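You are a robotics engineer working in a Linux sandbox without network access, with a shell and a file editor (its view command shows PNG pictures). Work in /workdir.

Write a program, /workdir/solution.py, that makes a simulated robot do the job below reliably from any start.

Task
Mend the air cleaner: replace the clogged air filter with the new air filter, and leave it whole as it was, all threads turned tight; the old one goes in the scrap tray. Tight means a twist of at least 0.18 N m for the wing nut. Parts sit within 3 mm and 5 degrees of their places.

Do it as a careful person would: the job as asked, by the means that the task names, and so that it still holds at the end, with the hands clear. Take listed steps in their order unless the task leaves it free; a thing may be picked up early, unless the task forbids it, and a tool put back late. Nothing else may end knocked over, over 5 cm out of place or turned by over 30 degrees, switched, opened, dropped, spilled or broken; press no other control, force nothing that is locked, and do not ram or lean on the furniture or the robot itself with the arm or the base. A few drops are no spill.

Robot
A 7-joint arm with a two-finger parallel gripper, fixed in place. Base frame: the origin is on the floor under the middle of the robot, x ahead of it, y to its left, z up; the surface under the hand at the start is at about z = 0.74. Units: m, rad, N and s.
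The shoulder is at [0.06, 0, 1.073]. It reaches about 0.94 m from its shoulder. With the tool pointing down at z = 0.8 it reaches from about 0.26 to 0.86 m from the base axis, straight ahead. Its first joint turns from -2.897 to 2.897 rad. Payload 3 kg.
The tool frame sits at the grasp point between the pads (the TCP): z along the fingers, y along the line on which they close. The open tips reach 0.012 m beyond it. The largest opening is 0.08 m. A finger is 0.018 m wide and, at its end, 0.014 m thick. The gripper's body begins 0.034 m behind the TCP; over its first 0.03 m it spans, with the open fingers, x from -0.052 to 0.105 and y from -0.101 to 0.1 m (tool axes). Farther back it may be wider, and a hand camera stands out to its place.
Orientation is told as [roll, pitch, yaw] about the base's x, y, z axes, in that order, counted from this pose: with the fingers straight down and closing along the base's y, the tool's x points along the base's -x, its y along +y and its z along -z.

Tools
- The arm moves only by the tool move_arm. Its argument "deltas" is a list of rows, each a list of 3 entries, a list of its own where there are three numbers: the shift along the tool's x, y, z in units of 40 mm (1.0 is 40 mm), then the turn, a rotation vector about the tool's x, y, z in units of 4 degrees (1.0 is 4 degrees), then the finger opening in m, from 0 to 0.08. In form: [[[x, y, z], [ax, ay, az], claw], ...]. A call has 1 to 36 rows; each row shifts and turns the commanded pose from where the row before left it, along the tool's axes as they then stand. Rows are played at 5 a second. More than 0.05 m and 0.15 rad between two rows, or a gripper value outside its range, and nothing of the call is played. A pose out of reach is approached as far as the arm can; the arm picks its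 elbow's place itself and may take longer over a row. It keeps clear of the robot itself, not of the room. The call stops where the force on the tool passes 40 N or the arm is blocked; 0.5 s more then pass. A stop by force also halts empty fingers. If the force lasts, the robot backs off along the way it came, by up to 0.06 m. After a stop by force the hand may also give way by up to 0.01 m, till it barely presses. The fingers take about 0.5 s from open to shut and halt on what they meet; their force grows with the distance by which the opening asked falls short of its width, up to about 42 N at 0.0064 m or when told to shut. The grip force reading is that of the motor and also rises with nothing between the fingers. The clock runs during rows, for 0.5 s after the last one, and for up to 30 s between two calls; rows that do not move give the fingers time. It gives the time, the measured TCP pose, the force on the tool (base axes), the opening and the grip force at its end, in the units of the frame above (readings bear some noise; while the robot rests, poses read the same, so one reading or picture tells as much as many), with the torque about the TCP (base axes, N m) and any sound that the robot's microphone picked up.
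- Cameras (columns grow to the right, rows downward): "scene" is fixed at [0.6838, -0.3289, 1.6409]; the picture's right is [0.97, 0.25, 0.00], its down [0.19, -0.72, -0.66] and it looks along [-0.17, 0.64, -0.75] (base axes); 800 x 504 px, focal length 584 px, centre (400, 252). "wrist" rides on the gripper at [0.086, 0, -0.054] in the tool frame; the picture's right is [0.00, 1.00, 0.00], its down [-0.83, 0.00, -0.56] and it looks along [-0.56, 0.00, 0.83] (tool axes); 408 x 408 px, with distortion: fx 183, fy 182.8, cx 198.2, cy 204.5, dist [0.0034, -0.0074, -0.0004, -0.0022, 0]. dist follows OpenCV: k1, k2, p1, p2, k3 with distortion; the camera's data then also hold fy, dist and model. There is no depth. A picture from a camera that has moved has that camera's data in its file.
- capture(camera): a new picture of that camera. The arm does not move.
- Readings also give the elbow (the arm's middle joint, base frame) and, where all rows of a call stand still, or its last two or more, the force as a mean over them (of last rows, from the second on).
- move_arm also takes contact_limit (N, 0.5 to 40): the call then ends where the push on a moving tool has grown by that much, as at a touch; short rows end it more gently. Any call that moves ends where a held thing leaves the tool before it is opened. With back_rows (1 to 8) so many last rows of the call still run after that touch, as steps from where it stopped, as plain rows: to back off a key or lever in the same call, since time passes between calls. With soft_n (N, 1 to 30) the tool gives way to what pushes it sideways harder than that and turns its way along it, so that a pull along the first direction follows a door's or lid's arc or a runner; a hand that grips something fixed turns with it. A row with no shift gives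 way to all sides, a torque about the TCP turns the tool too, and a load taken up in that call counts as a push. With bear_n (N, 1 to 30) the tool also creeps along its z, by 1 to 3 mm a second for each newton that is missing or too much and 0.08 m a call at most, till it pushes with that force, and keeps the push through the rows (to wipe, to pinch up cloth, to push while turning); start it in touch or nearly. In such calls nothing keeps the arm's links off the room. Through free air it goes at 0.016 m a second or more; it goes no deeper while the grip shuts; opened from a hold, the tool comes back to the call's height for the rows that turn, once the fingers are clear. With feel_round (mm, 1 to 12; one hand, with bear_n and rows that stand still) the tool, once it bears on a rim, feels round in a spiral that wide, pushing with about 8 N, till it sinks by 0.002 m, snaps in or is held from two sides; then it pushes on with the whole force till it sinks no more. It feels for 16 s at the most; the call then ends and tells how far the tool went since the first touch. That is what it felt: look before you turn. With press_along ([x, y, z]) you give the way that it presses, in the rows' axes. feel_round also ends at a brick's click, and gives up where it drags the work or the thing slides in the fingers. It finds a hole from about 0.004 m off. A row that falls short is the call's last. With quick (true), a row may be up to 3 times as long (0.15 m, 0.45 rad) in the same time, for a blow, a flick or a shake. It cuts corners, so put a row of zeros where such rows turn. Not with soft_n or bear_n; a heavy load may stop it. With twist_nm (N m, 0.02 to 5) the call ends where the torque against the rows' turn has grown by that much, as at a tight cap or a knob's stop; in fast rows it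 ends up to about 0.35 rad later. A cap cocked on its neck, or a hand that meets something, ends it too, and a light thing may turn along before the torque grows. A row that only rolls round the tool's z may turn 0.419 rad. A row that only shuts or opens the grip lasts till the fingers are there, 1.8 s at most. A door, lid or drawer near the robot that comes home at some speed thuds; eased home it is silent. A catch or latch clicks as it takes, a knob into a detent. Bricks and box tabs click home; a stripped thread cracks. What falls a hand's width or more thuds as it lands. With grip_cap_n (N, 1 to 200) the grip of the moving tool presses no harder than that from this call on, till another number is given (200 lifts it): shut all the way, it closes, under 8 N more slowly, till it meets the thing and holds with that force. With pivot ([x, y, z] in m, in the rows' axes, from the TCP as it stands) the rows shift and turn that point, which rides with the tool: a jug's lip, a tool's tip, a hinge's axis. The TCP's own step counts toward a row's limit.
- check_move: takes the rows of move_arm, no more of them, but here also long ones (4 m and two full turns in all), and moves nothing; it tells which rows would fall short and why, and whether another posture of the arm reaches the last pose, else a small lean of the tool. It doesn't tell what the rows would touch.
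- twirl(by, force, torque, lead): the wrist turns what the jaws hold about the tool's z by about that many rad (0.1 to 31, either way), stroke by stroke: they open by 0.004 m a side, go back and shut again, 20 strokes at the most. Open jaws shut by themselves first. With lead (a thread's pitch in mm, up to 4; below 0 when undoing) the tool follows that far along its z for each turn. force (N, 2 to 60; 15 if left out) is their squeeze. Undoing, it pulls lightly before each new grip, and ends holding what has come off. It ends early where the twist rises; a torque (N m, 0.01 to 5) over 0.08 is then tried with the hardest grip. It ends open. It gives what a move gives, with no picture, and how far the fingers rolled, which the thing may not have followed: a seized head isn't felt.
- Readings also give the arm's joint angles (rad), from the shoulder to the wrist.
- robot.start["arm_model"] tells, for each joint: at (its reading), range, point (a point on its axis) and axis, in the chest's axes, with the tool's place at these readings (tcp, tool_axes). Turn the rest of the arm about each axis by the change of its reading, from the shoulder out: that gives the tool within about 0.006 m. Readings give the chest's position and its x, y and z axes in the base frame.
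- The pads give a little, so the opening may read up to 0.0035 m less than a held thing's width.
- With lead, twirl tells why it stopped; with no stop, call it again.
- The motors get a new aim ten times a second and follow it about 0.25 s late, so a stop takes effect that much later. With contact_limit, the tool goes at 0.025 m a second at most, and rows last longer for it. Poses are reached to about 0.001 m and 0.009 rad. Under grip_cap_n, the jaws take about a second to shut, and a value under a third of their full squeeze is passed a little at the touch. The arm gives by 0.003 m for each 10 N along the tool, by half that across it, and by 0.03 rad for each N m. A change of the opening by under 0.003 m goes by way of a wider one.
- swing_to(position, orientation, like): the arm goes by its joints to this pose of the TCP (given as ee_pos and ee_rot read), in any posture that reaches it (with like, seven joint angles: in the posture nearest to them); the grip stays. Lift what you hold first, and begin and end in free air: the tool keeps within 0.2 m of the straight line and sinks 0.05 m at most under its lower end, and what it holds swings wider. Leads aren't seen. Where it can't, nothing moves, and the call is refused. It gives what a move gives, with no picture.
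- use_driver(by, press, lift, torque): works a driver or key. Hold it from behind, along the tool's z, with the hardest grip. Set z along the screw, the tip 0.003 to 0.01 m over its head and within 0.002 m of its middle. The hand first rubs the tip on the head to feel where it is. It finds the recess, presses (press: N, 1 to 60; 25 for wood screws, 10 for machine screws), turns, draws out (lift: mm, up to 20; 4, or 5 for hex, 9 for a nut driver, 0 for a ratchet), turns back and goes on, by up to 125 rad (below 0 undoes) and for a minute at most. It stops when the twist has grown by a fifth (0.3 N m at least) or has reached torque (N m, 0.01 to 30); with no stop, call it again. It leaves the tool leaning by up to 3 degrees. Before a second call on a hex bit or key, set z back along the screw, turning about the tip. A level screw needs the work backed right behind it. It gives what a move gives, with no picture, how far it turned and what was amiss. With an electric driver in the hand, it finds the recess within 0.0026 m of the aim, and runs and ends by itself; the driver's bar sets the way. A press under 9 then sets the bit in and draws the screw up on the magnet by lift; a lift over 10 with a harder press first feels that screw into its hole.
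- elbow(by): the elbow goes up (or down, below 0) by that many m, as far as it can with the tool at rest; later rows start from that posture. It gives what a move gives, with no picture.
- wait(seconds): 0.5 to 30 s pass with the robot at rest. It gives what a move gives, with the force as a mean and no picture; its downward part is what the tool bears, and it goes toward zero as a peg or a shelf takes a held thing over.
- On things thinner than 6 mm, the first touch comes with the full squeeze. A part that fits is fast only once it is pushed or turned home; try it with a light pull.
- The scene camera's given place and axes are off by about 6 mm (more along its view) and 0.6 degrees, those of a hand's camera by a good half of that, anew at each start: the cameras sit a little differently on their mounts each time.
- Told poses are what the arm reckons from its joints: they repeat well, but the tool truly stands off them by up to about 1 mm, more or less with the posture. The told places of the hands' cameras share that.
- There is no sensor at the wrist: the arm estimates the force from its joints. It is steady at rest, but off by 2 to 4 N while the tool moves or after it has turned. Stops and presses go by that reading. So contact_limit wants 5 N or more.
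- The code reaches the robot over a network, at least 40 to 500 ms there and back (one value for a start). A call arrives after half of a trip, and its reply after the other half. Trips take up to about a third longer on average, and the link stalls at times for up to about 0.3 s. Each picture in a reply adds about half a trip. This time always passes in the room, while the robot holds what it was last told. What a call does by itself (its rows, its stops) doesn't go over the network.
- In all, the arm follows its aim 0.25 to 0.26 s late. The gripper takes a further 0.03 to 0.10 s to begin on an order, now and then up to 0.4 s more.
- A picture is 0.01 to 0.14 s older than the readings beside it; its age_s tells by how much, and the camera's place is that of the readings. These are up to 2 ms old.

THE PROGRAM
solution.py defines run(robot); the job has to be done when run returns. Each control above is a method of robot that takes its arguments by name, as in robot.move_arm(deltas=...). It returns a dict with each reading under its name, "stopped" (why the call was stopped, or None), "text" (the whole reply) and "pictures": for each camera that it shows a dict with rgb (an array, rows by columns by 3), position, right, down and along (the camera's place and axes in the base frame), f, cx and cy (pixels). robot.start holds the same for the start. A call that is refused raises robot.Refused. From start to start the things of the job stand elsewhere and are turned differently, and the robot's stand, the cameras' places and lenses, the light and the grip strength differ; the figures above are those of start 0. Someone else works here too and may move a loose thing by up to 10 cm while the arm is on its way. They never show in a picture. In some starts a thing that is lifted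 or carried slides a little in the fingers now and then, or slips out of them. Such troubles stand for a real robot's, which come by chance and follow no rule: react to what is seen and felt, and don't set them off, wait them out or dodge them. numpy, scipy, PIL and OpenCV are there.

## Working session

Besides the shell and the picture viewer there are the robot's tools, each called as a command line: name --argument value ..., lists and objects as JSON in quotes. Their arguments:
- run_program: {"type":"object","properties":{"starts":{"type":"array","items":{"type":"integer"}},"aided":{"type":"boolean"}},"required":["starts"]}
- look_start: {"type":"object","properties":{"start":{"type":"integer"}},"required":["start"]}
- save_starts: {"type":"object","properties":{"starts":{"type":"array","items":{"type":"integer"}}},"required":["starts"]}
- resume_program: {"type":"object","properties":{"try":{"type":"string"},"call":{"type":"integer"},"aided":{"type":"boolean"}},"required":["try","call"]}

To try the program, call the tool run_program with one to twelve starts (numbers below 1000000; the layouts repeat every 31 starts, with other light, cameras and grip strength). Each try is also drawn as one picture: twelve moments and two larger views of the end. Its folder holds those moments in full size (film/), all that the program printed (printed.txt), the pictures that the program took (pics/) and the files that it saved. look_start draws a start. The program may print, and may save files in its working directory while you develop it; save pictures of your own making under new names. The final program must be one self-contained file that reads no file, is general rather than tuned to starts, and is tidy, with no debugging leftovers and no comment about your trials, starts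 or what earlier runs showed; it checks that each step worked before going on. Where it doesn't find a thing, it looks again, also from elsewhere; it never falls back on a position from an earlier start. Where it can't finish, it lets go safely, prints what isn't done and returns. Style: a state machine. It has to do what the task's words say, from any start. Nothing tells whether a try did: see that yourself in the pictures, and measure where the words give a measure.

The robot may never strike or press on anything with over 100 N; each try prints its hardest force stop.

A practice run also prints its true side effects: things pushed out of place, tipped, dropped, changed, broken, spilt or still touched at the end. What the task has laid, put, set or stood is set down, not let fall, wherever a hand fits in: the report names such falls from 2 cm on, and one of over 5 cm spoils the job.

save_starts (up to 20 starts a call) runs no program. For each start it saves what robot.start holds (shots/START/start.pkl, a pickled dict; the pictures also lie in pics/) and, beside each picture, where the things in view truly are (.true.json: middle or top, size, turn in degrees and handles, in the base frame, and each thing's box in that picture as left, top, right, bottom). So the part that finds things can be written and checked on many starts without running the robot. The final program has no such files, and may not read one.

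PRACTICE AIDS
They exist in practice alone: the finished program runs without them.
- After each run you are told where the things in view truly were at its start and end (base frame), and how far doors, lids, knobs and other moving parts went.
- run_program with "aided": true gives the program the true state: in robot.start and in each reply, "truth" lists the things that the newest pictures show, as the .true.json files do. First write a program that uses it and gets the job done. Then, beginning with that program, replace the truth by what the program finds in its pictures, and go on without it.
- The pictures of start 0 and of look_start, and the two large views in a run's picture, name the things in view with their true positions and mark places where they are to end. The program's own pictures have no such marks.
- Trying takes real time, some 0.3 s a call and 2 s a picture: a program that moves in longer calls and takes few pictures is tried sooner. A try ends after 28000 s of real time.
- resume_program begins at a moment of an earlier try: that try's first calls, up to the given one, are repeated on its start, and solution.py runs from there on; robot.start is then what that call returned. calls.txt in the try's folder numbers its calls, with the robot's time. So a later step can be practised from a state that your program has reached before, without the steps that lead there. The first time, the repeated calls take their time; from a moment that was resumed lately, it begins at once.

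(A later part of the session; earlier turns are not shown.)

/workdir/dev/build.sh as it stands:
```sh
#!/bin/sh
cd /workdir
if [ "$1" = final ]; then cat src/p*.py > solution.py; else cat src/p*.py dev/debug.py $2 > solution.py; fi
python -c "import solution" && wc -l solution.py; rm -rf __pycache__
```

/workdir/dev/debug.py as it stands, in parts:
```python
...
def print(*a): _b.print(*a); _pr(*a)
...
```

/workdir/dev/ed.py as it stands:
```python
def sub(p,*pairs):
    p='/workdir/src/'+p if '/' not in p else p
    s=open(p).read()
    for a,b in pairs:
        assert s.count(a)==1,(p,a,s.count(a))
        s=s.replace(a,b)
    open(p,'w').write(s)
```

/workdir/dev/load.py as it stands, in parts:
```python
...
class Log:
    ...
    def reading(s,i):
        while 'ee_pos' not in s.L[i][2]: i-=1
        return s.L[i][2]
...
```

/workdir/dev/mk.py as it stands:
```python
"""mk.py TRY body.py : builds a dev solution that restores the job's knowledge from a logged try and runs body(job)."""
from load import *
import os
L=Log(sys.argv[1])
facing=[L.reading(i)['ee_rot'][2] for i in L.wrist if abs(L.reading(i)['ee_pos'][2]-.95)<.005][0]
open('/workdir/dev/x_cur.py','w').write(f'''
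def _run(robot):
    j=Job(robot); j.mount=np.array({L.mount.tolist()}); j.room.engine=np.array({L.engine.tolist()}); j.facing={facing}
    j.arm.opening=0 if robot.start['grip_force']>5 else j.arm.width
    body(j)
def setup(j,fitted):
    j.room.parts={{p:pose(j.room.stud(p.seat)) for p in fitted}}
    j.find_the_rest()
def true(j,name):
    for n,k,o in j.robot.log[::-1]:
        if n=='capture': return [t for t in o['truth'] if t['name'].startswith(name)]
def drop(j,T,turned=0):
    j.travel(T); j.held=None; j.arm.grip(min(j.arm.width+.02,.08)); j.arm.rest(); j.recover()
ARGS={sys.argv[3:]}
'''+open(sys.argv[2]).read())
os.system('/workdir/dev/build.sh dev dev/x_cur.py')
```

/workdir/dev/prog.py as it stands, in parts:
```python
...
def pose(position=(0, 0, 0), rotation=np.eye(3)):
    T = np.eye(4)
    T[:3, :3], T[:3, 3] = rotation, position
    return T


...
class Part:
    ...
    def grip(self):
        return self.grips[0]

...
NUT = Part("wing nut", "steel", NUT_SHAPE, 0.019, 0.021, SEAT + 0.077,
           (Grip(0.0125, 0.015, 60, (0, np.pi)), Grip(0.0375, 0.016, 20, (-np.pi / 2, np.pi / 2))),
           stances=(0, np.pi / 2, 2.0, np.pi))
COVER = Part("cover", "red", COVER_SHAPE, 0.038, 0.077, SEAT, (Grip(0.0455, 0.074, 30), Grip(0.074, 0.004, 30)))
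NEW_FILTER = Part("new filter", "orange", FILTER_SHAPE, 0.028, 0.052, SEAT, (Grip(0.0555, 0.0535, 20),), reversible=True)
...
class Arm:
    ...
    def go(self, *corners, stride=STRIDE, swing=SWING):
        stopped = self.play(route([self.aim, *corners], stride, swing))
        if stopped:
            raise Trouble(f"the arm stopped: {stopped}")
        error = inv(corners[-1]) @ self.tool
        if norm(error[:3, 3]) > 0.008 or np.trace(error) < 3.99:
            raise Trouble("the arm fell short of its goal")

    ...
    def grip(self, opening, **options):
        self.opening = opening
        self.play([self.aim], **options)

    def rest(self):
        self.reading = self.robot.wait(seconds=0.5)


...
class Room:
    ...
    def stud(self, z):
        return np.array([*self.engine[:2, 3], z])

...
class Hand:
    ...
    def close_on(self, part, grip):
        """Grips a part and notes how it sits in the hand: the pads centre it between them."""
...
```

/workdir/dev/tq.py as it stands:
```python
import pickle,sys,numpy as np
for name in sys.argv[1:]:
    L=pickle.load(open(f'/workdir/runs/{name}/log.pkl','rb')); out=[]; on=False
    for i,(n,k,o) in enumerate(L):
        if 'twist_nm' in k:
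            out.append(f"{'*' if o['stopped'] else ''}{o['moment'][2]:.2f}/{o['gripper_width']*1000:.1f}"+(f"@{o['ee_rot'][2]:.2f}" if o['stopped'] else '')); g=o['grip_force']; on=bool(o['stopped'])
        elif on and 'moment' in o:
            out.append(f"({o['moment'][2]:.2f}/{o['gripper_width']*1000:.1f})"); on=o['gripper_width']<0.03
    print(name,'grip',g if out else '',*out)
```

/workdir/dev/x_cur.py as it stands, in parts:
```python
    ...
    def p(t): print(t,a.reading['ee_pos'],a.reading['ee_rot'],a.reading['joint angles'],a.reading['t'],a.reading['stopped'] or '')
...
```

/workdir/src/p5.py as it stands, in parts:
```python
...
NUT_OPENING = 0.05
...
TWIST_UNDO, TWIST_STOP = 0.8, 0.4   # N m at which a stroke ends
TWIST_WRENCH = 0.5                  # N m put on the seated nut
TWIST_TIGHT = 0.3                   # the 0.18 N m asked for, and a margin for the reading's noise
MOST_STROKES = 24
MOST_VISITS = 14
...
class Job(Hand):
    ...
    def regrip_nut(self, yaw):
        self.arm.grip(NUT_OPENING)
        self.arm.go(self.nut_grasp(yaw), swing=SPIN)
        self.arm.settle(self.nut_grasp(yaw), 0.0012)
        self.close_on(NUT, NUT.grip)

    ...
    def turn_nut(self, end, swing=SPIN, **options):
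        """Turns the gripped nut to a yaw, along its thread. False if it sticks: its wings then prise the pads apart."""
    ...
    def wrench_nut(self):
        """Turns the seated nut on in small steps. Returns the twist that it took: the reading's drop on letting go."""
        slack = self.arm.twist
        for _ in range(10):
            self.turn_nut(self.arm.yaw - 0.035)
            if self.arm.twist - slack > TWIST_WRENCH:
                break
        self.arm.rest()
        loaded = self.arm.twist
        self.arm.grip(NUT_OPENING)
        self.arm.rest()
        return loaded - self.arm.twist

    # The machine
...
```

run_program --starts '[31,32,33,34,35,36,37,38,39,40,41,42]'

```text
start 31: the program ran to its end; ended at 482 s after 316 calls; force stops 0; side effects: none; picture: runs/038_start31/film.png
truly, at the start (base frame, m): new air filter middle [0.418, 0.479, 0.766], turned -134.0 degrees; air cleaner cover middle [0.541, 0.277, 0.853], turned -45.0 degrees; wing nut middle [0.541, 0.277, 0.902], turned -45.0 degrees; scrap top [0.742, 0.111, 0.744], turned -45.0 degrees
truly, at the end (base frame, m): air cleaner cover middle [0.541, 0.278, 0.853], turned -46.0 degrees; wing nut middle [0.541, 0.277, 0.902], turned 82.0 degrees; clogged air filter middle [0.743, 0.112, 0.77], turned -45.0 degrees; scrap top [0.742, 0.111, 0.744], turned -45.0 degrees; scrap tray middle [0.742, 0.111, 0.756], turned -45.0 degrees
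While trying to tighten the wing nut: the wing nut has only taken 0.18 N m.
The wing nut holds a twist of 0.39 N m.
The air cleaner is mended.

start 32: the program ran to its end; ended at 470 s after 278 calls; force stops 0; side effects: none; picture: runs/038_start32/film.png
truly, at the start (base frame, m): new air filter middle [0.077, 0.49, 0.766], turned 172.0 degrees; air cleaner cover middle [0.237, 0.578, 0.853], turned 0.0 degrees; wing nut middle [0.237, 0.578, 0.902], turned 0.0 degrees; scrap top [0.497, 0.603, 0.744], turned 0.0 degrees
truly, at the end (base frame, m): air cleaner cover middle [0.237, 0.579, 0.853], turned 0.0 degrees; wing nut middle [0.237, 0.578, 0.902], turned 110.0 degrees; clogged air filter middle [0.498, 0.605, 0.77], turned 0.0 degrees; scrap top [0.497, 0.603, 0.744], turned 0.0 degrees; scrap tray middle [0.497, 0.603, 0.756], turned 0.0 degrees
The wing nut holds a twist of 0.60 N m.
The air cleaner is mended.

start 33: the program ran to its end; ended at 488 s after 289 calls; force stops 0; side effects: none; picture: runs/038_start33/film.png
truly, at the start (base frame, m): new air filter middle [0.474, 0.477, 0.766], turned 9.0 degrees; air cleaner cover middle [0.541, 0.277, 0.853], turned -45.0 degrees; wing nut middle [0.541, 0.277, 0.902], turned -45.0 degrees; scrap top [0.584, 0.198, 0.744], turned -144.0 degrees
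truly, at the end (base frame, m): air cleaner cover middle [0.54, 0.277, 0.853], turned -48.0 degrees; wing nut middle [0.541, 0.277, 0.902], turned 85.0 degrees; clogged air filter middle [0.594, 0.19, 0.77], turned -20.0 degrees; scrap top [0.584, 0.198, 0.744], turned -144.0 degrees; scrap tray middle [0.584, 0.198, 0.756], turned -144.0 degrees
While trying to fit the cover: the arm stopped: stopped in row 8: the held thing left the tool; the commanded pose is now the measured one.
The wing nut holds a twist of 0.50 N m.
The air cleaner is mended.

start 34: the program ran to its end; ended at 511 s after 322 calls; force stops 0; side effects: none; picture: runs/038_start34/film.png
truly, at the start (base frame, m): new air filter middle [0.249, 0.578, 0.766], turned -164.0 degrees; air cleaner cover middle [0.137, 0.578, 0.853], turned 0.0 degrees; wing nut middle [0.137, 0.578, 0.902], turned 0.0 degrees; scrap top [0.397, 0.603, 0.744], turned 0.0 degrees
truly, at the end (base frame, m): air cleaner cover middle [0.137, 0.577, 0.853], turned -8.0 degrees; wing nut middle [0.137, 0.578, 0.902], turned 123.0 degrees; clogged air filter middle [0.397, 0.606, 0.77], turned -4.0 degrees; scrap top [0.397, 0.603, 0.744], turned 0.0 degrees; scrap tray middle [0.397, 0.603, 0.756], turned 0.0 degrees
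While trying to fit the new filter: the arm stopped: stopped in row 8: the held thing left the tool; the commanded pose is now the measured one.
The wing nut holds a twist of 0.42 N m.
The air cleaner is mended.

start 35: the program ran to its end; ended at 497 s after 295 calls; force stops 0; side effects: none; picture: runs/038_start35/film.png
truly, at the start (base frame, m): new air filter middle [0.431, 0.242, 0.766], turned -98.0 degrees; air cleaner cover middle [0.612, 0.206, 0.853], turned -45.0 degrees; wing nut middle [0.612, 0.206, 0.902], turned -45.0 degrees; scrap top [0.585, 0.147, 0.744], turned 138.0 degrees
truly, at the end (base frame, m): air cleaner cover middle [0.612, 0.207, 0.853], turned -44.0 degrees; wing nut middle [0.612, 0.206, 0.902], turned 81.0 degrees; clogged air filter middle [0.591, 0.128, 0.77], turned -45.0 degrees; scrap tray middle [0.585, 0.147, 0.756], turned 138.0 degrees
While trying to start the wing nut on its thread: the wing nut is no longer where it was.
The wing nut holds a twist of 0.53 N m.
The air cleaner is mended.

start 36: the program ran to its end; ended at 414 s after 269 calls; force stops 0; side effects: none; picture: runs/038_start36/film.png
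truly, at the start (base frame, m): new air filter middle [0.07, 0.77, 0.766], turned -99.0 degrees; air cleaner cover middle [0.287, 0.678, 0.853], turned 0.0 degrees; wing nut middle [0.287, 0.678, 0.902], turned 0.0 degrees; scrap top [0.261, 0.59, 0.744], turned -130.0 degrees
truly, at the end (base frame, m): air cleaner cover middle [0.286, 0.679, 0.853], turned 0.0 degrees; wing nut middle [0.287, 0.678, 0.902], turned 133.0 degrees; clogged air filter middle [0.261, 0.592, 0.77], turned 0.0 degrees; scrap top [0.261, 0.59, 0.744], turned -130.0 degrees; scrap tray middle [0.261, 0.59, 0.756], turned -130.0 degrees
The wing nut holds a twist of 0.54 N m.
The air cleaner is mended.

start 37: the program ran to its end; ended at 475 s after 304 calls; force stops 0; side effects: none; picture: runs/038_start37/film.png
truly, at the start (base frame, m): new air filter middle [0.404, 0.499, 0.766], turned -166.0 degrees; air cleaner cover middle [0.541, 0.347, 0.853], turned -45.0 degrees; wing nut middle [0.541, 0.347, 0.902], turned -45.0 degrees; scrap top [0.742, 0.181, 0.744], turned -45.0 degrees
truly, at the end (base frame, m): air cleaner cover middle [0.541, 0.347, 0.853], turned -46.0 degrees; wing nut middle [0.541, 0.347, 0.902], turned 89.0 degrees; clogged air filter middle [0.744, 0.184, 0.77], turned -45.0 degrees; scrap top [0.742, 0.181, 0.744], turned -45.0 degrees; scrap tray middle [0.742, 0.181, 0.756], turned -45.0 degrees
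While trying to fit the new filter: the arm stopped: stopped in row 3: the held thing left the tool; the commanded pose is now the measured one.
While trying to fit the new filter: the new filter is no longer where it was.
The wing nut holds a twist of 0.41 N m.
The air cleaner is mended.

start 38: the program ran to its end; ended at 527 s after 315 calls; force stops 0; side effects: none; picture: runs/038_start38/film.png
truly, at the start (base frame, m): new air filter middle [0.289, 0.531, 0.766], turned 15.0 degrees; air cleaner cover middle [0.505, 0.312, 0.853], turned -45.0 degrees; wing nut middle [0.505, 0.312, 0.902], turned -45.0 degrees; scrap top [0.707, 0.146, 0.744], turned -45.0 degrees
truly, at the end (base frame, m): air cleaner cover middle [0.506, 0.312, 0.853], turned -51.0 degrees; wing nut middle [0.505, 0.312, 0.902], turned 92.0 degrees; clogged air filter middle [0.708, 0.147, 0.77], turned -45.0 degrees; scrap top [0.707, 0.146, 0.744], turned -45.0 degrees; scrap tray middle [0.707, 0.146, 0.756], turned -45.0 degrees
While trying to put the clogged filter in the scrap tray: the arm stopped: stopped in row 7: the held thing left the tool; the commanded pose is now the measured one.
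The wing nut holds a twist of 0.31 N m.
The air cleaner is mended.

start 39: the program ran to its end; ended at 507 s after 294 calls; force stops 0; side effects: none; picture: runs/038_start39/film.png
truly, at the start (base frame, m): new air filter middle [0.064, 0.589, 0.766], turned -87.0 degrees; air cleaner cover middle [0.187, 0.578, 0.853], turned 0.0 degrees; wing nut middle [0.187, 0.578, 0.902], turned 0.0 degrees; scrap top [0.447, 0.603, 0.744], turned 0.0 degrees
truly, at the end (base frame, m): air cleaner cover middle [0.186, 0.577, 0.853], turned -1.0 degrees; wing nut middle [0.187, 0.578, 0.902], turned 130.0 degrees; clogged air filter middle [0.445, 0.606, 0.77], turned 0.0 degrees; scrap top [0.447, 0.603, 0.744], turned 0.0 degrees; scrap tray middle [0.447, 0.603, 0.756], turned 0.0 degrees
The wing nut holds a twist of 0.52 N m.
The air cleaner is mended.

start 40: the program ran to its end; ended at 497 s after 287 calls; force stops 0; side effects: none; picture: runs/038_start40/film.png
truly, at the start (base frame, m): new air filter middle [0.07, 0.519, 0.766], turned 88.0 degrees; air cleaner cover middle [0.187, 0.528, 0.853], turned 0.0 degrees; wing nut middle [0.187, 0.528, 0.902], turned 0.0 degrees; scrap top [0.447, 0.553, 0.744], turned 0.0 degrees
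truly, at the end (base frame, m): air cleaner cover middle [0.187, 0.528, 0.853], turned 0.0 degrees; wing nut middle [0.187, 0.528, 0.902], turned 134.0 degrees; clogged air filter middle [0.447, 0.555, 0.77], turned 0.0 degrees; scrap top [0.447, 0.553, 0.744], turned 0.0 degrees; scrap tray middle [0.447, 0.553, 0.756], turned 0.0 degrees
The wing nut holds a twist of 0.32 N m.
The air cleaner is mended.

start 41: the program ran to its end; ended at 557 s after 329 calls; force stops 0; side effects: none; picture: runs/038_start41/film.png
truly, at the start (base frame, m): new air filter middle [0.581, -0.171, 0.766], turned 140.0 degrees; air cleaner cover middle [0.578, -0.237, 0.853], turned -90.0 degrees; wing nut middle [0.578, -0.237, 0.902], turned -90.0 degrees; scrap top [0.603, -0.497, 0.744], turned -90.0 degrees; scrap tray middle [0.603, -0.497, 0.756], turned -90.0 degrees
truly, at the end (base frame, m): air cleaner cover middle [0.579, -0.238, 0.853], turned -88.0 degrees; wing nut middle [0.578, -0.237, 0.902], turned 28.0 degrees; clogged air filter middle [0.605, -0.496, 0.77], turned -90.0 degrees; scrap top [0.603, -0.497, 0.744], turned -90.0 degrees; scrap tray middle [0.603, -0.497, 0.756], turned -90.0 degrees
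While trying to fit the cover: the cover is no longer where it was.
While trying to fit the cover: the cover doesn't go down the stud.
While trying to tighten the wing nut: the wing nut has only taken 0.24 N m.
The wing nut holds a twist of 0.75 N m.
The air cleaner is mended.

start 42: the program ran to its end; ended at 445 s after 286 calls; force stops 0; side effects: none; picture: runs/038_start42/film.png
truly, at the start (base frame, m): new air filter middle [0.45, 0.513, 0.766], turned 38.0 degrees; air cleaner cover middle [0.612, 0.276, 0.853], turned -45.0 degrees; wing nut middle [0.612, 0.276, 0.902], turned -45.0 degrees; scrap top [0.813, 0.11, 0.744], turned -45.0 degrees
truly, at the end (base frame, m): air cleaner cover middle [0.611, 0.277, 0.853], turned -45.0 degrees; wing nut middle [0.612, 0.276, 0.902], turned 85.0 degrees; clogged air filter middle [0.815, 0.112, 0.77], turned -45.0 degrees; scrap top [0.813, 0.11, 0.744], turned -45.0 degrees; scrap tray middle [0.813, 0.11, 0.756], turned -45.0 degrees
The wing nut holds a twist of 0.34 N m.
The air cleaner is mended.
```

```bash
cd /workdir; grep -h "twist of\|only taken" runs/02[345]_*/printed.txt | awk '{print $(NF-2)}' | tr '\n' ' '; echo; python dev/tq.py 024_start11 024_start12 025_start26 | cut -c1-1500; ls runs/038_start31; tail -50 runs/038_start31/calls.txt | cut -c1-250
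```

```text
0.90 0.34 0.33 0.33 0.36 0.46 0.23 0.63 0.44 0.19 0.68 0.59 0.34 0.64 0.41 0.56 0.46 0.37 
024_start11 grip 37.9 0.19/12.3 0.13/12.4 0.29/12.4 0.16/12.4 0.26/12.4 0.29/12.4 0.21/12.4 0.08/12.4 0.36/12.4 0.22/12.4 0.06/12.4 0.33/12.4 0.19/12.4 -0.10/12.4 -0.07/12.4 -0.22/12.4 -0.20/12.4 -0.29/12.4 -0.23/12.3 -0.01/12.4 -0.15/12.3 -0.26/12.4 -0.30/12.4 -0.17/12.4 -0.14/12.4 *0.38/12.4@1.72 *0.11/13.7@0.67 (0.11/13.8) (0.03/13.9) (0.07/13.9) (0.04/14.1) (0.51/14.3) (0.92/14.7) (0.70/14.9) (-0.23/49.6)
024_start12 grip 23.2 -0.19/12.6 -0.18/12.6 -0.13/12.6 -0.25/12.6 -0.10/12.6 -0.12/12.6 -0.15/12.6 -0.07/12.6 -0.09/12.6 -0.16/12.6 -0.27/12.6 -0.12/12.6 -0.21/12.6 0.04/12.6 -0.07/12.6 0.36/12.6 0.22/12.6 0.10/12.6 0.11/12.6 0.25/12.6 0.22/12.6 0.15/12.6 0.07/12.6 0.24/12.6 0.24/12.6 *0.06/14.3@1.90 (0.07/14.3) (0.42/14.7) (0.54/14.7) (0.39/14.7) (0.07/49.7)
025_start26 grip 45.0 0.25/12.3 0.35/12.3 0.42/12.3 0.35/12.3 0.21/12.3 0.27/12.3 0.15/12.3 0.33/12.3 0.29/12.3 0.16/12.3 0.35/12.3 0.44/12.3 0.29/12.3 -0.35/12.3 -0.09/12.3 -0.41/12.3 -0.34/12.3 -0.06/12.3 -0.21/12.3 -0.26/12.3 -0.42/12.3 -0.33/12.3 -0.26/12.3 -0.22/12.3 -0.30/12.3 *-0.32/13.9@0.97 (0.02/14.1) (0.09/14.3) (0.28/14.3) (0.24/14.3) (-0.34/50.2)
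calls.txt
film
film.png
pics
printed.txt
solution.py
267 424.3 s move_arm
268 425.3 s move_arm
269 427.5 s move_arm
270 428.7 s move_arm
271 429.9 s move_arm
272 430.7 s move_arm
273 431.5 s move_arm
274 432.4 s move_arm
275 433.2 s move_arm
276 434.0 s move_arm
277 434.8 s move_arm
278 435.8 s move_arm
279 436.6 s move_arm
280 437.4 s move_arm
281 438.3 s move_arm
282 439.4 s wait
283 440.8 s move_arm
284 441.9 s wait
285 442.8 s move_arm
286 443.8 s move_arm
287 444.8 s move_arm
288 445.9 s move_arm
289 447.9 s move_arm
290 448.0 s capture
291 451.0 s move_arm
292 453.2 s move_arm
293 454.2 s move_arm
294 455.6 s move_arm
295 456.4 s move_arm
296 457.2 s move_arm
297 458.0 s move_arm
298 458.8 s move_arm
299 459.6 s move_arm
300 460.5 s move_arm
301 461.3 s move_arm
302 462.1 s move_arm
303 463.0 s move_arm
304 464.1 s wait
305 465.5 s move_arm
306 466.6 s wait
307 467.5 s move_arm
308 468.5 s move_arm
309 469.9 s move_arm
310 470.0 s capture
311 472.8 s move_arm
312 472.9 s capture
313 477.4 s move_arm
314 477.5 s capture
315 481.5 s move_arm
316 481.6 s capture
```

View /workdir/runs/038_start31/film.png

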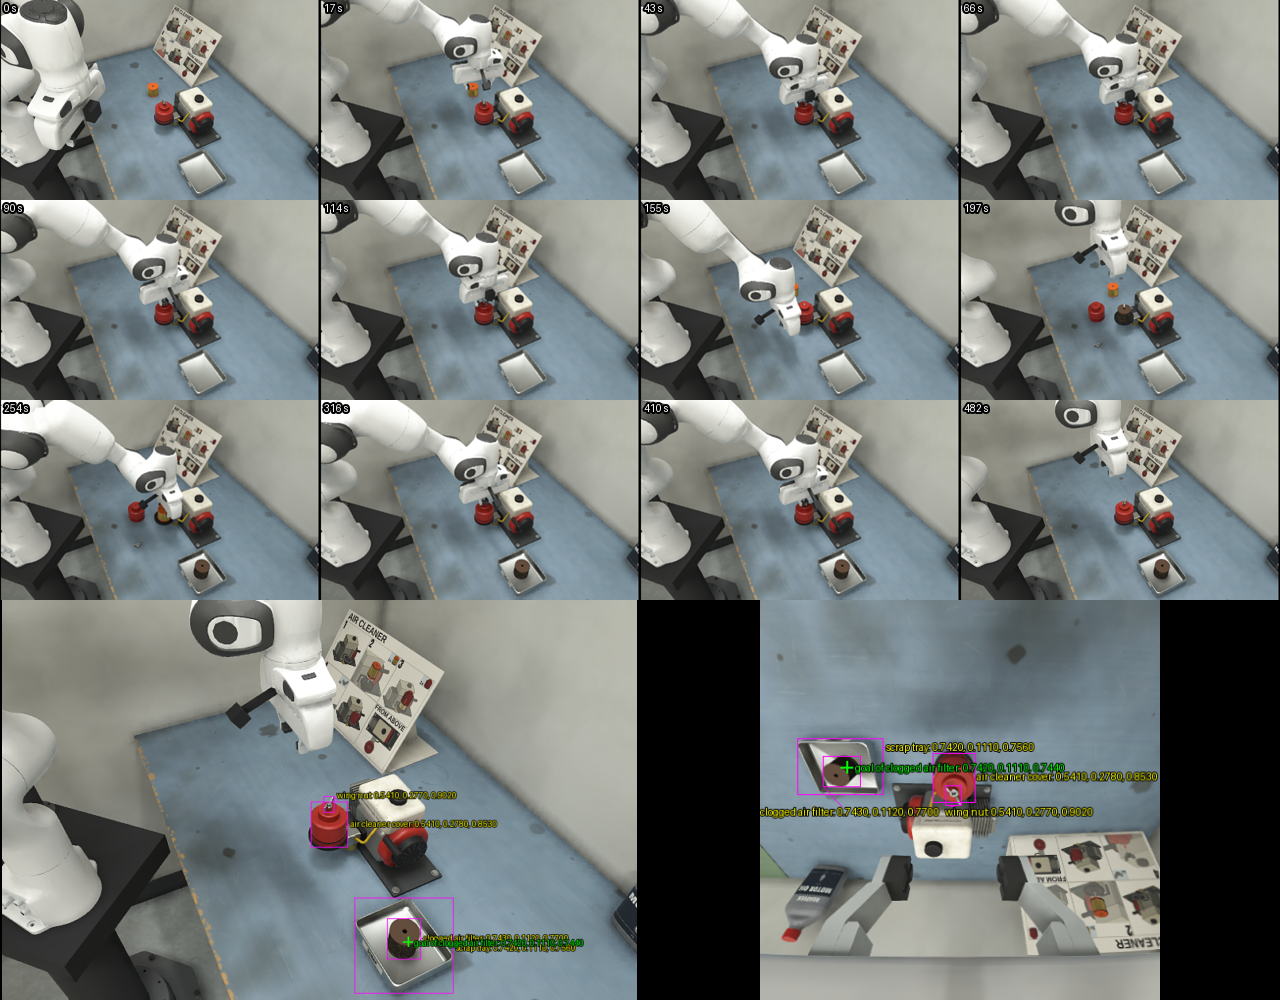

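```bash
cd /workdir; cat dev/b_nut.py; ls runs | tr '\n' ' '; cat > dev/t27.py <<'E'
import pickle,sys,glob,numpy as np
for d in sorted(glob.glob('/workdir/runs/0[12]*')):
    try: L=pickle.load(open(d+'/log.pkl','rb'))
    except Exception: continue
    Y=[(i,t['yaw'],t['centre'][2]) for i,(n,k,o) in enumerate(L) for t in o.get('truth',[]) if t['name']=='wing nut' and n in('capture','start')]
    if len(L)<200 or not Y: continue
    tw=[l.split()[-3] for l in open(d+'/printed.txt') if 'twist of' in l or 'only taken' in l]
    W=[(o['gripper_width'],o['grip_force']) for n,k,o in L[-60:] if 'gripper_width' in o and o['gripper_width']<0.03]
    print(d.split('/')[-1],Y[0][1],Y[-1][1],(Y[-1][1]-Y[0][1])%360,Y[-1][2],tw,max(W) if W else '')
E
python dev/t27.py
```

```text
def body(j):
    setup(j,[NEW_FILTER,COVER])
    for x,y in eval(ARGS[0]):
        T=j.locate(NUT); print('located',_f(T),NUT.middle(T),true(j,'wing'))
        if tilt(T)>.5: break
        j.take(NUT) if not j.room.on_stud(T) else j.unscrew_nut()
        drop(j,j.placing(apply(j.room.engine,(x,y,.18)),j.facing))
    else:
        T=j.locate(NUT); print('located',_f(T),NUT.middle(T),true(j,'wing'))
003_start0 004_start0 005_start0 006_start0 007_start0 008_start10 008_start23 008_start3 008_start5 008_start7 008_start9 009_start0 009_start3 010_start1 010_start10 010_start2 010_start20 010_start21 010_start23 010_start4 010_start5 010_start6 010_start7 010_start8 010_start9 011_start0 012_start10 012_start21 012_start4 012_start5 013_start10 014_start10 015_start10 016_start10 017_start10 018_start10 019_start10 020_start4 021_start4 022_start4 023_start10 024_start11 024_start12 024_start13 024_start14 024_start15 024_start16 024_start17 024_start18 024_start19 024_start22 024_start24 024_start25 025_start17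 025_start19 025_start26 025_start27 025_start28 025_start29 025_start30 026_start10 027_start29 028_start29 029_start29 030_start10 031_start10 032_start10 033_start10 034_start10 035_start10 036_start10 037_start10 038_start31 038_start32 038_start33 038_start34 038_start35 038_start36 038_start37 038_start38 038_start39 038_start40 038_start41 038_start42 010_start1 0.0 78.0 78.0 0.902 ['0.75'] (0.0154, 0)
010_start10 -90.0 19.0 109.0 0.902 [] (0.0141, 20)
010_start2 -45.0 45.0 90.0 0.902 ['0.39'] (0.0144, 20)
010_start20 0.0 98.0 98.0 0.902 ['0.59'] (0.0154, 0)
010_start21 -45.0 47.0 92.0 0.75 [] 
010_start23 -135.0 -27.0 108.0 0.902 ['0.32'] (0.014, 20)
010_start6 -45.0 99.0 144.0 0.902 ['0.29'] (0.0133, 20)
010_start8 0.0 78.0 78.0 0.902 [] (0.0139, 20)
010_start9 0.0 86.0 86.0 0.902 ['0.60'] (0.0147, 0)
012_start10 -90.0 40.0 130.0 0.902 ['0.37'] (0.0145, 31.3)
012_start21 -45.0 90.0 135.0 0.902 ['0.45'] (0.0147, 23.0)
012_start4 -45.0 45.0 90.0 0.75 [] 
012_start5 0.0 133.0 133.0 0.902 ['0.48'] (0.0146, 36.8)
024_start11 -45.0 55.0 100.0 0.902 ['0.90'] (0.0149, 38.0)
024_start12 0.0 132.0 132.0 0.902 ['0.34'] (0.0147, 23.4)
024_start13 0.0 103.0 103.0 0.902 ['0.33'] (0.0144, 27.9)
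024_start14 0.0 135.0 135.0 0.902 ['0.33'] (0.0146, 29.4)
024_start15 -45.0 84.0 129.0 0.902 ['0.36'] (0.0144, 31.5)
024_start16 0.0 115.0 115.0 0.902 ['0.46'] (0.0146, 42.2)
024_start17 -45.0 100.0 145.0 0.908 [] (0.0188, 0.2)
024_start18 0.0 121.0 121.0 0.902 ['0.23', '0.63'] (0.0145, 33.5)
024_start19 0.0 132.0 132.0 0.902 ['0.44'] (0.0146, 29.1)
024_start22 0.0 113.0 113.0 0.902 ['0.19', '0.68'] (0.0148, 29.9)
024_start24 0.0 117.0 117.0 0.902 ['0.59'] (0.0146, 35.4)
024_start25 -45.0 89.0 134.0 0.902 ['0.34'] (0.0146, 34.8)
025_start17 -45.0 64.0 109.0 0.902 ['0.64'] (0.0152, 27.1)
025_start19 0.0 135.0 135.0 0.902 ['0.41'] (0.0146, 29.2)
025_start26 -45.0 81.0 126.0 0.902 ['0.56'] (0.0143, 45.4)
025_start27 0.0 139.0 139.0 0.902 ['0.46'] (0.0144, 29.6)
025_start28 -45.0 77.0 122.0 0.902 ['0.37'] (0.0149, 23.8)
025_start29 -45.0 87.0 132.0 0.75 [] (0.0292, 0.1)
025_start30 0.0 123.0 123.0 0.75 [] (0.0284, 0.0)
028_start29 134.0 93.0 319.0 0.75 [] (0.0286, 0.1)
```

```bash
cd /workdir; tail -75 runs/012_start10/trace.txt | cut -c1-190 | head -60
```

```text
   #204 t342 r14  [0.5771, -0.2367, 0.9422] [0.0, 0.0, 1.595] F [-0.5, 0.6, 1.5] Mz 0.15 w 0.0506 q7 -1.768
   #205 t344 r8 {'contact_limit': 5.5} [0.5773, -0.2366, 0.9115] [0.0, 0.0, 1.595] F [1.1, 0.1, 0.3] Mz -0.17 w 0.0506 q7 -1.712
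   #206 t345 r1 {'grip_cap_n': 200} [0.5777, -0.2363, 0.9118] [-0.002, 0.0, 1.595] F [3.6, 1.1, 0.4] Mz -0.13 w 0.0123 q7 -1.712
   #207 t348 r8 {'twist_nm': 0.4} [0.5777, -0.2367, 0.9113] [0.004, -0.002, -1.566] F [-3.5, 0.2, -2.0] Mz 0.23 w 0.0123 q7 1.243
   #208 t350 r1  [0.5777, -0.2367, 0.9113] [0.004, -0.002, -1.568] F [-8.7, 2.2, -2.3] Mz 0.24 w 0.0504 q7 1.244
   #209 t352 r8  [0.5772, -0.2365, 0.9114] [0.004, 0.0, 1.595] F [-0.3, 0.5, -0.4] Mz 0.01 w 0.0504 q7 -1.723
   #210 t353 r1 {'grip_cap_n': 200} [0.5777, -0.2359, 0.9114] [0.002, -0.002, 1.588] F [3.5, -0.5, -0.7] Mz -0.02 w 0.0123 q7 -1.717
   #211 t356 r8 {'twist_nm': 0.4} [0.578, -0.2373, 0.9107] [0.003, 0.0, -1.569] F [-5.9, 4.3, -1.9] Mz 0.18 w 0.0123 q7 1.237
   #212 t357 r1  [0.5776, -0.2376, 0.9107] [0.0, 0.005, -1.564] F [-9.1, 2.9, -2.0] Mz 0.24 w 0.0504 q7 1.23
   #213 t359 r8  [0.5775, -0.2368, 0.9112] [0.002, 0.002, 1.589] F [-0.3, 0.6, -0.6] Mz -0.02 w 0.0504 q7 -1.716
   #214 t360 r1 {'grip_cap_n': 200} [0.578, -0.2365, 0.9114] [-0.002, 0.0, 1.585] F [2.3, 0.7, -0.7] Mz 0.06 w 0.0123 q7 -1.714
   #215 t363 r8 {'twist_nm': 0.4} [0.5778, -0.2368, 0.9107] [-0.002, 0.002, -1.571] F [-6.3, 5.1, 1.0] Mz 0.29 w 0.0123 q7 1.243
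   #216 t364 r1  [0.5771, -0.2367, 0.91] [0.0, 0.002, -1.566] F [-7.5, 2.4, -2.1] Mz 0.17 w 0.0504 q7 1.239
   #217 t366 r8  [0.5774, -0.2363, 0.9101] [0.005, 0.002, 1.59] F [0.3, -0.7, 0.9] Mz -0.22 w 0.0504 q7 -1.717
   #218 t367 r1 {'grip_cap_n': 200} [0.578, -0.2364, 0.91] [0.003, 0.001, 1.585] F [2.6, 0.0, 0.9] Mz -0.23 w 0.0123 q7 -1.712
   #219 t370 r8 {'twist_nm': 0.4} [0.5782, -0.2367, 0.9095] [0.002, -0.002, -0.778] F [-6.7, 2.1, -1.8] Mz 0.22 w 0.0123 q7 0.476 stopped in row 7: the torque grew by the amount asked; the c
   #220 t371 r2 {'twist_nm': 0.4} [0.578, -0.2369, 0.9097] [0.002, -0.003, -1.56] F [2.5, 0.8, -0.5] Mz 0.13 w 0.0123 q7 1.216
   #221 t372 r1  [0.5771, -0.2373, 0.9108] [0.002, -0.003, -1.56] F [-1.0, 0.5, -0.7] Mz 0.13 w 0.0504 q7 1.216
   #222 t375 r8  [0.5773, -0.237, 0.9103] [0.0, -0.005, 1.59] F [7.3, -2.3, 1.5] Mz 0.1 w 0.0504 q7 -1.742
   #223 t376 r1 {'grip_cap_n': 200} [0.578, -0.2373, 0.9103] [-0.001, -0.002, 1.588] F [10.4, -1.8, 1.3] Mz -0.02 w 0.0123 q7 -1.738
   #224 t378 r8 {'twist_nm': 0.4} [0.578, -0.2362, 0.9096] [0.0, 0.0, -1.571] F [-5.7, 3.1, -1.8] Mz 0.24 w 0.0123 q7 1.223
   #225 t379 r1  [0.5771, -0.2365, 0.9098] [0.0, 0.0, -1.562] F [-8.7, 2.4, -2.3] Mz 0.22 w 0.0504 q7 1.215
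   #226 t382 r8  [0.5771, -0.2371, 0.9089] [0.002, -0.004, 1.592] F [0.1, -1.2, -0.1] Mz -0.13 w 0.0504 q7 -1.744
   #227 t383 r1 {'grip_cap_n': 200} [0.578, -0.2362, 0.9094] [0.0, -0.003, 1.587] F [2.7, -0.3, 0.0] Mz -0.14 w 0.0123 q7 -1.738
   #228 t386 r8 {'twist_nm': 0.4} [0.578, -0.2367, 0.9086] [0.0, -0.005, -1.458] F [-7.1, 3.6, -2.6] Mz 0.31 w 0.0123 q7 1.117 stopped in row 8: the torque grew by the amount asked; the comm
   #229 t387 r1 {'twist_nm': 0.4} [0.578, -0.2367, 0.9086] [-0.002, 0.0, -1.562] F [4.7, 0.2, 0.9] Mz 0.0 w 0.0123 q7 1.21
   #230 t388 r1  [0.5779, -0.2369, 0.9099] [-0.002, 0.0, -1.562] F [-0.3, 0.6, 0.2] Mz 0.04 w 0.0504 q7 1.21
   #231 t390 r8  [0.5773, -0.2375, 0.9093] [-0.002, 0.002, 1.59] F [7.4, -3.1, 3.2] Mz -0.13 w 0.0504 q7 -1.763
   #232 t392 r1 {'grip_cap_n': 200} [0.5781, -0.2372, 0.9095] [-0.003, 0.002, 1.586] F [9.6, -2.1, 3.0] Mz -0.11 w 0.0123 q7 -1.758
   #233 t394 r8 {'twist_nm': 0.4} [0.5779, -0.236, 0.9086] [-0.004, 0.0, -1.569] F [-9.5, 5.5, -0.2] Mz 0.23 w 0.0123 q7 1.213
   #234 t395 r1  [0.578, -0.236, 0.9087] [-0.003, 0.0, -1.574] F [-9.8, 1.4, -3.1] Mz 0.18 w 0.0504 q7 1.218
   #235 t398 r8  [0.5775, -0.2369, 0.9077] [0.0, -0.002, 1.59] F [0.1, -1.3, -1.4] Mz -0.18 w 0.0504 q7 -1.78
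   #236 t399 r1 {'grip_cap_n': 200} [0.5779, -0.2371, 0.9081] [-0.002, -0.002, 1.588] F [2.4, -0.2, -1.2] Mz -0.13 w 0.0123 q7 -1.778
   #237 t402 r8 {'twist_nm': 0.4} [0.5781, -0.2361, 0.9079] [-0.001, -0.004, -1.565] F [-5.7, 6.2, -1.0] Mz 0.34 w 0.0123 q7 1.201
   #238 t404 r1  [0.5774, -0.2379, 0.9081] [-0.001, -0.004, -1.565] F [-8.1, 3.6, -1.4] Mz 0.29 w 0.0504 q7 1.199
   #239 t406 r8  [0.5772, -0.2381, 0.9079] [0.003, -0.004, 1.588] F [0.5, -0.1, 0.3] Mz 0.02 w 0.0504 q7 -1.791
   #240 t407 r1  [0.5774, -0.2365, 0.9089] [0.0, -0.004, 1.581] F [0.0, 0.1, -0.1] Mz 0.03 w 0.0504 q7 -1.782
   #241 t408 r1 {'grip_cap_n': 200} [0.5779, -0.2366, 0.909] [0.0, -0.002, 1.581] F [2.9, 1.1, 0.1] Mz 0.06 w 0.0123 q7 -1.784
   #242 t411 r8 {'twist_nm': 0.4} [0.5779, -0.2366, 0.9084] [0.002, 0.0, -1.567] F [-6.1, 4.0, -0.3] Mz 0.0 w 0.0123 q7 1.204
   #243 t412 r1  [0.5776, -0.2368, 0.9071] [0.002, 0.0, -1.564] F [-8.4, 2.4, -1.5] Mz 0.02 w 0.0504 q7 1.199
   #244 t414 r8  [0.5772, -0.2373, 0.907] [-0.004, 0.003, 1.594] F [1.0, -1.6, 1.3] Mz 0.01 w 0.0504 q7 -1.778
   #245 t415 r1 {'grip_cap_n': 200} [0.5779, -0.237, 0.9069] [-0.003, 0.004, 1.581] F [2.6, -1.6, 1.4] Mz 0.02 w 0.0123 q7 -1.766
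   #246 t418 r8 {'twist_nm': 0.4} [0.5781, -0.2362, 0.9061] [0.002, 0.002, -1.569] F [-7.2, 7.2, -3.0] Mz 0.21 w 0.0123 q7 1.199
   #247 t419 r1  [0.5774, -0.2378, 0.9072] [0.002, 0.0, -1.562] F [-8.9, 4.0, -2.9] Mz 0.15 w 0.0504 q7 1.189
   #248 t421 r8  [0.5776, -0.2368, 0.9061] [0.007, 0.0, 1.587] F [1.1, 0.7, -0.9] Mz 0.02 w 0.0504 q7 -1.778
   #249 t422 r1 {'grip_cap_n': 200} [0.578, -0.237, 0.9066] [0.0, -0.004, 1.581] F [2.4, -0.6, -1.4] Mz 0.01 w 0.0123 q7 -1.778
   #250 t424 r8 {'twist_nm': 0.4} [0.5773, -0.2367, 0.9064] [0.003, 0.001, 0.288] F [-5.1, 2.7, 1.7] Mz 0.19 w 0.0143 q7 -0.565 stopped in row 4: the torque grew by the amount asked; the com
   #251 t425 r1  [0.5775, -0.2367, 0.9064] [0.005, 0.002, 0.251] F [-3.4, 1.8, 0.8] Mz 0.39 w 0.0143 q7 -0.532
   #252 t426 r1  [0.5776, -0.2367, 0.9064] [0.003, 0.0, 0.205] F [-4.4, 0.9, -2.8] Mz 0.51 w 0.0145 q7 -0.487
   #253 t427 r1  [0.5777, -0.2367, 0.9064] [0.002, -0.002, 0.162] F [-5.2, 1.6, -2.4] Mz 0.6 w 0.0145 q7 -0.447
   #254 t428 r0 {'seconds': 0.5} [0.5777, -0.2367, 0.9064] [0.0, -0.002, 0.154] F [-6.3, 1.5, -3.0] Mz 0.33 w 0.0145 q7 -0.438
   #255 t430 r1  [0.5775, -0.2378, 0.9076] [-0.001, -0.002, 0.136] F [-5.6, 1.1, 0.8] Mz -0.03 w 0.0495 q7 -0.424
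   #256 t431 r0 {'seconds': 0.5} [0.5776, -0.2378, 0.9077] [-0.001, -0.002, 0.136] F [-5.7, 1.0, 0.7] Mz -0.04 w 0.0495 q7 -0.424
   #257 t432 r1  [0.5775, -0.2378, 0.9077] [-0.001, -0.002, 0.136] F [-5.5, 0.9, 0.6] Mz -0.02 w 0.0495 q7 -0.424
   #258 t433 r2  [0.5772, -0.2371, 0.9469] [0.001, -0.002, 0.136] F [-4.5, 2.0, -0.8] Mz -0.02 w 0.0495 q7 -0.461
The wing nut holds a twist of 0.37 N m.
 tighten_nut() -> State.INSPECT ========= [0.4s]
   #259 t435 r4  [0.6382, -0.2359, 0.9528] [-0.002, 0.004, 0.009] F [-6.1, 1.9, -0.7] Mz 0.04 w 0.0495 q7 -0.258
   #260 pic wrist new:[0.579, -0.237, 0.841]y-160.0t0 air:[0.577, -0.237, 0.853]y-90.0t0 wing:[0.578, -0.237, 0.902]y40.0t0 clogged:[0.608, -0.496, 0.77]y-90.0t0 scrap:[0.603, -0.497, 0.756]
 recognise (<[ 0.5767 -0.2373  0.892 ] yaw 39.8 tilt 0.0>, 0.8605)
```

```bash
cd /workdir/dev; cat > b_x.py <<'E'
def body(j):
    a=j.arm
    j.room.parts={p:pose(j.room.stud(p.seat)) for p in (NEW_FILTER,COVER,NUT)}
    def yaw():
        j.robot.capture(camera='wrist'); return true(j,'wing')[0]['yaw']
    y=yaw(); print('start',y)
    j.regrip_nut(np.pi/2)
    for k in range(22):
        z=a.twist
        j.turn_nut(a.yaw-np.radians(6),swing=.05); a.rest(); w=a.width; l=a.twist; hy=a.yaw; yl=yaw()
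        a.grip(.03); a.rest(); u=a.twist; yu=yaw()
        a.grip(0,grip_cap_n=60); a.rest()
        print(f'hand {np.degrees(hy):.0f} nut {yl} {yu} w {w} loaded {l} free {u} again {a.twist} diff {l-u:.2f} {a.twist-u:.2f}',a.reading['grip_force'])
E
OMP_NUM_THREADS=1 python mk.py 012_start10 b_x.py
```

```text
1499 solution.py
```

resume_program --try "012_start10" --call 247 --aided true

```text
start 10: the program ran to its end; ended at 595 s after 180 calls; force stops 0; side effects: af nut is still touched; picture: runs/039_start10/film.png
truly, at the start (base frame, m): new air filter middle [0.581, -0.171, 0.766], turned 140.0 degrees; air cleaner cover middle [0.578, -0.237, 0.853], turned -90.0 degrees; wing nut middle [0.578, -0.237, 0.902], turned -90.0 degrees; scrap top [0.603, -0.497, 0.744], turned -90.0 degrees
truly, at the end (base frame, m): air cleaner cover middle [0.577, -0.237, 0.853], turned -90.0 degrees; wing nut middle [0.578, -0.237, 0.902], turned -2.0 degrees; clogged air filter middle [0.608, -0.496, 0.77], turned -90.0 degrees; scrap top [0.603, -0.497, 0.744], turned -90.0 degrees; scrap tray middle [0.603, -0.497, 0.756], turned -90.0 degrees; air cleaner leaflet middle [0.816, 0.084, 0.873], turned -104.0 degrees
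start 90.0
hand 84 nut 85.0 84.0 w 0.0123 loaded -0.06 free -0.11 again -0.08 diff 0.05 0.03 31.3
hand 78 nut 79.0 79.0 w 0.0123 loaded 0.03 free 0.04 again 0.03 diff -0.01 -0.01 31.1
hand 72 nut 73.0 73.0 w 0.0125 loaded 0.21 free 0.11 again 0.22 diff 0.10 0.11 31.1
hand 66 nut 68.0 68.0 w 0.0125 loaded 0.14 free -0.09 again 0.05 diff 0.23 0.14 31.4
hand 60 nut 63.0 63.0 w 0.0125 loaded 0.03 free -0.06 again 0.05 diff 0.09 0.11 30.8
hand 54 nut 60.0 60.0 w 0.0128 loaded 0.09 free -0.06 again 0.04 diff 0.15 0.10 31.4
hand 48 nut 59.0 59.0 w 0.0132 loaded 0.29 free 0.14 again 0.15 diff 0.15 0.01 31.9
hand 42 nut 59.0 59.0 w 0.0136 loaded 0.18 free 0.03 again 0.11 diff 0.15 0.08 30.9
hand 36 nut 59.0 59.0 w 0.0141 loaded 0.18 free 0.1 again 0.14 diff 0.08 0.04 30.9
hand 30 nut 58.0 58.0 w 0.0143 loaded 0.02 free -0.07 again 0.08 diff 0.09 0.15 31.0
hand 24 nut 54.0 54.0 w 0.0143 loaded -0.04 free -0.28 again -0.12 diff 0.24 0.16 31.4
hand 19 nut 49.0 48.0 w 0.0143 loaded 0.27 free -0.13 again 0.19 diff 0.40 0.32 30.6
hand 13 nut 43.0 43.0 w 0.0143 loaded 0.59 free 0.12 again 0.44 diff 0.47 0.32 30.7
hand 7 nut 38.0 38.0 w 0.0145 loaded 0.45 free 0.1 again 0.28 diff 0.35 0.18 31.1
hand 1 nut 32.0 32.0 w 0.0145 loaded 0.52 free 0.02 again 0.31 diff 0.50 0.29 31.1
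hand -5 nut 27.0 27.0 w 0.0147 loaded 0.64 free 0.15 again 0.49 diff 0.49 0.34 31.3
hand -10 nut 21.0 21.0 w 0.0147 loaded 0.82 free 0.14 again 0.56 diff 0.68 0.42 30.9
hand -16 nut 16.0 16.0 w 0.015 loaded 0.84 free 0.13 again 0.61 diff 0.71 0.48 31.0
hand -22 nut 12.0 11.0 w 0.0156 loaded 0.84 free -0.01 again 0.66 diff 0.85 0.67 31.2
hand -28 nut 8.0 8.0 w 0.0169 loaded 0.91 free -0.02 again 0.83 diff 0.93 0.85 31.2
hand -34 nut 3.0 3.0 w 0.0176 loaded 1.17 free 0.27 again 0.95 diff 0.90 0.68 31.3
hand -40 nut -1.0 -2.0 w 0.0183 loaded 1.1 free 0.05 again 0.95 diff 1.05 0.90 30.5
```

```bash
cd /workdir/dev; cat > e40.py <<'E'
from ed import sub
sub('p5.py',('''        """Turns the seated nut on in small steps. Returns the twist that it took: the reading's drop on letting go."""
        slack = self.arm.twist
        for _ in range(10):
            self.turn_nut(self.arm.yaw - 0.035)
            if self.arm.twist - slack > TWIST_WRENCH:
                break
        self.arm.rest()
        loaded = self.arm.twist
        self.arm.grip(NUT_OPENING)
        self.arm.rest()
        return loaded - self.arm.twist
''','''        """Turns the seated nut on bit by bit. Returns the twist that it took: the reading's drop on letting go."""
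        for _ in range(5):
            self.close_on(NUT, NUT.grip)
            self.turn_nut(self.arm.yaw - 0.12, swing=0.05)
            self.arm.rest()
            loaded = self.arm.twist
            self.arm.grip(NUT_OPENING)
            self.arm.rest()
            if loaded - self.arm.twist >= TWIST_TIGHT:
                break
        return loaded - self.arm.twist
'''),
('''TWIST_WRENCH = 0.5                  # N m put on the seated nut
TWIST_TIGHT = 0.3                   # the 0.18 N m asked for, and a margin for the reading's noise
''','''TWIST_TIGHT = 0.45                  # the 0.18 N m asked for, and a margin for the reading's noise
'''))
E
python e40.py; cat t21.py; cat ../runs/035_start10/printed.txt | cut -c1-220; ./build.sh dev
```

```text
from load import *
ims=[]
for L,I in ((Log('035_start10:012_start10'),(227,229,231)),(Log('028_start29:025_start29'),(131,133,135)),(Log('033_start10:012_start10'),(55,57,59))):
  for i in I:
    t=L.truth(i,'wing'); v=L.view(i); c=np.array(t['centre'])
    T=NUT.about(c+(0,0,-.0005),turn(z=np.radians(t['yaw']))@turn(x=np.radians(t['tilt'])))
    T,s=refine([v],NUT,T,RESTING)
    ims+=[crop(v,c,.045,200,text=str(i)),crop(v,c,.045,200,what='steel',parts=[(NUT,T)],text=f'{s:.2f}')]
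tile(ims,6)
first 0
DROPPED (0.02, -0.03, 0.18, 1.3, 0) at call 29 [(array([ 0.1018, -0.0999,  0.006 ]), 165.0, 90)]
  fetched after 2 at call 80
DROPPED (-0.02, -0.03, 0.18, 1.3, 0) at call 87 [(array([ 0.0197, -0.1227,  0.006 ]), -162.0, 90)]
   trouble: there is no room for the hand at 101
  fetched after 5 at call 179
DROPPED (-0.03, -0.035, 0.18, 1.0, 0) at call 186 [(array([-0.1583, -0.139 ,  0.006 ]), -106.0, 90)]
  fetched after 1 at call 217
DROPPED (0.004, -0.02, 0.18, 1.5, 0) at call 224 [(array([ 0.0041, -0.0206,  0.163 ]), 87.0, 0)]
   trouble: the arm fell short of its goal at 249
   trouble: the wing nut can't be found at 298
   trouble: the wing nut can't be found at 347
   trouble: the wing nut can't be found at 384
   trouble: the wing nut can't be found at 421
   trouble: the wing nut can't be found at 458
   trouble: the arm fell short of its goal at 491
  fetched after None at call 493
1471 solution.py
```

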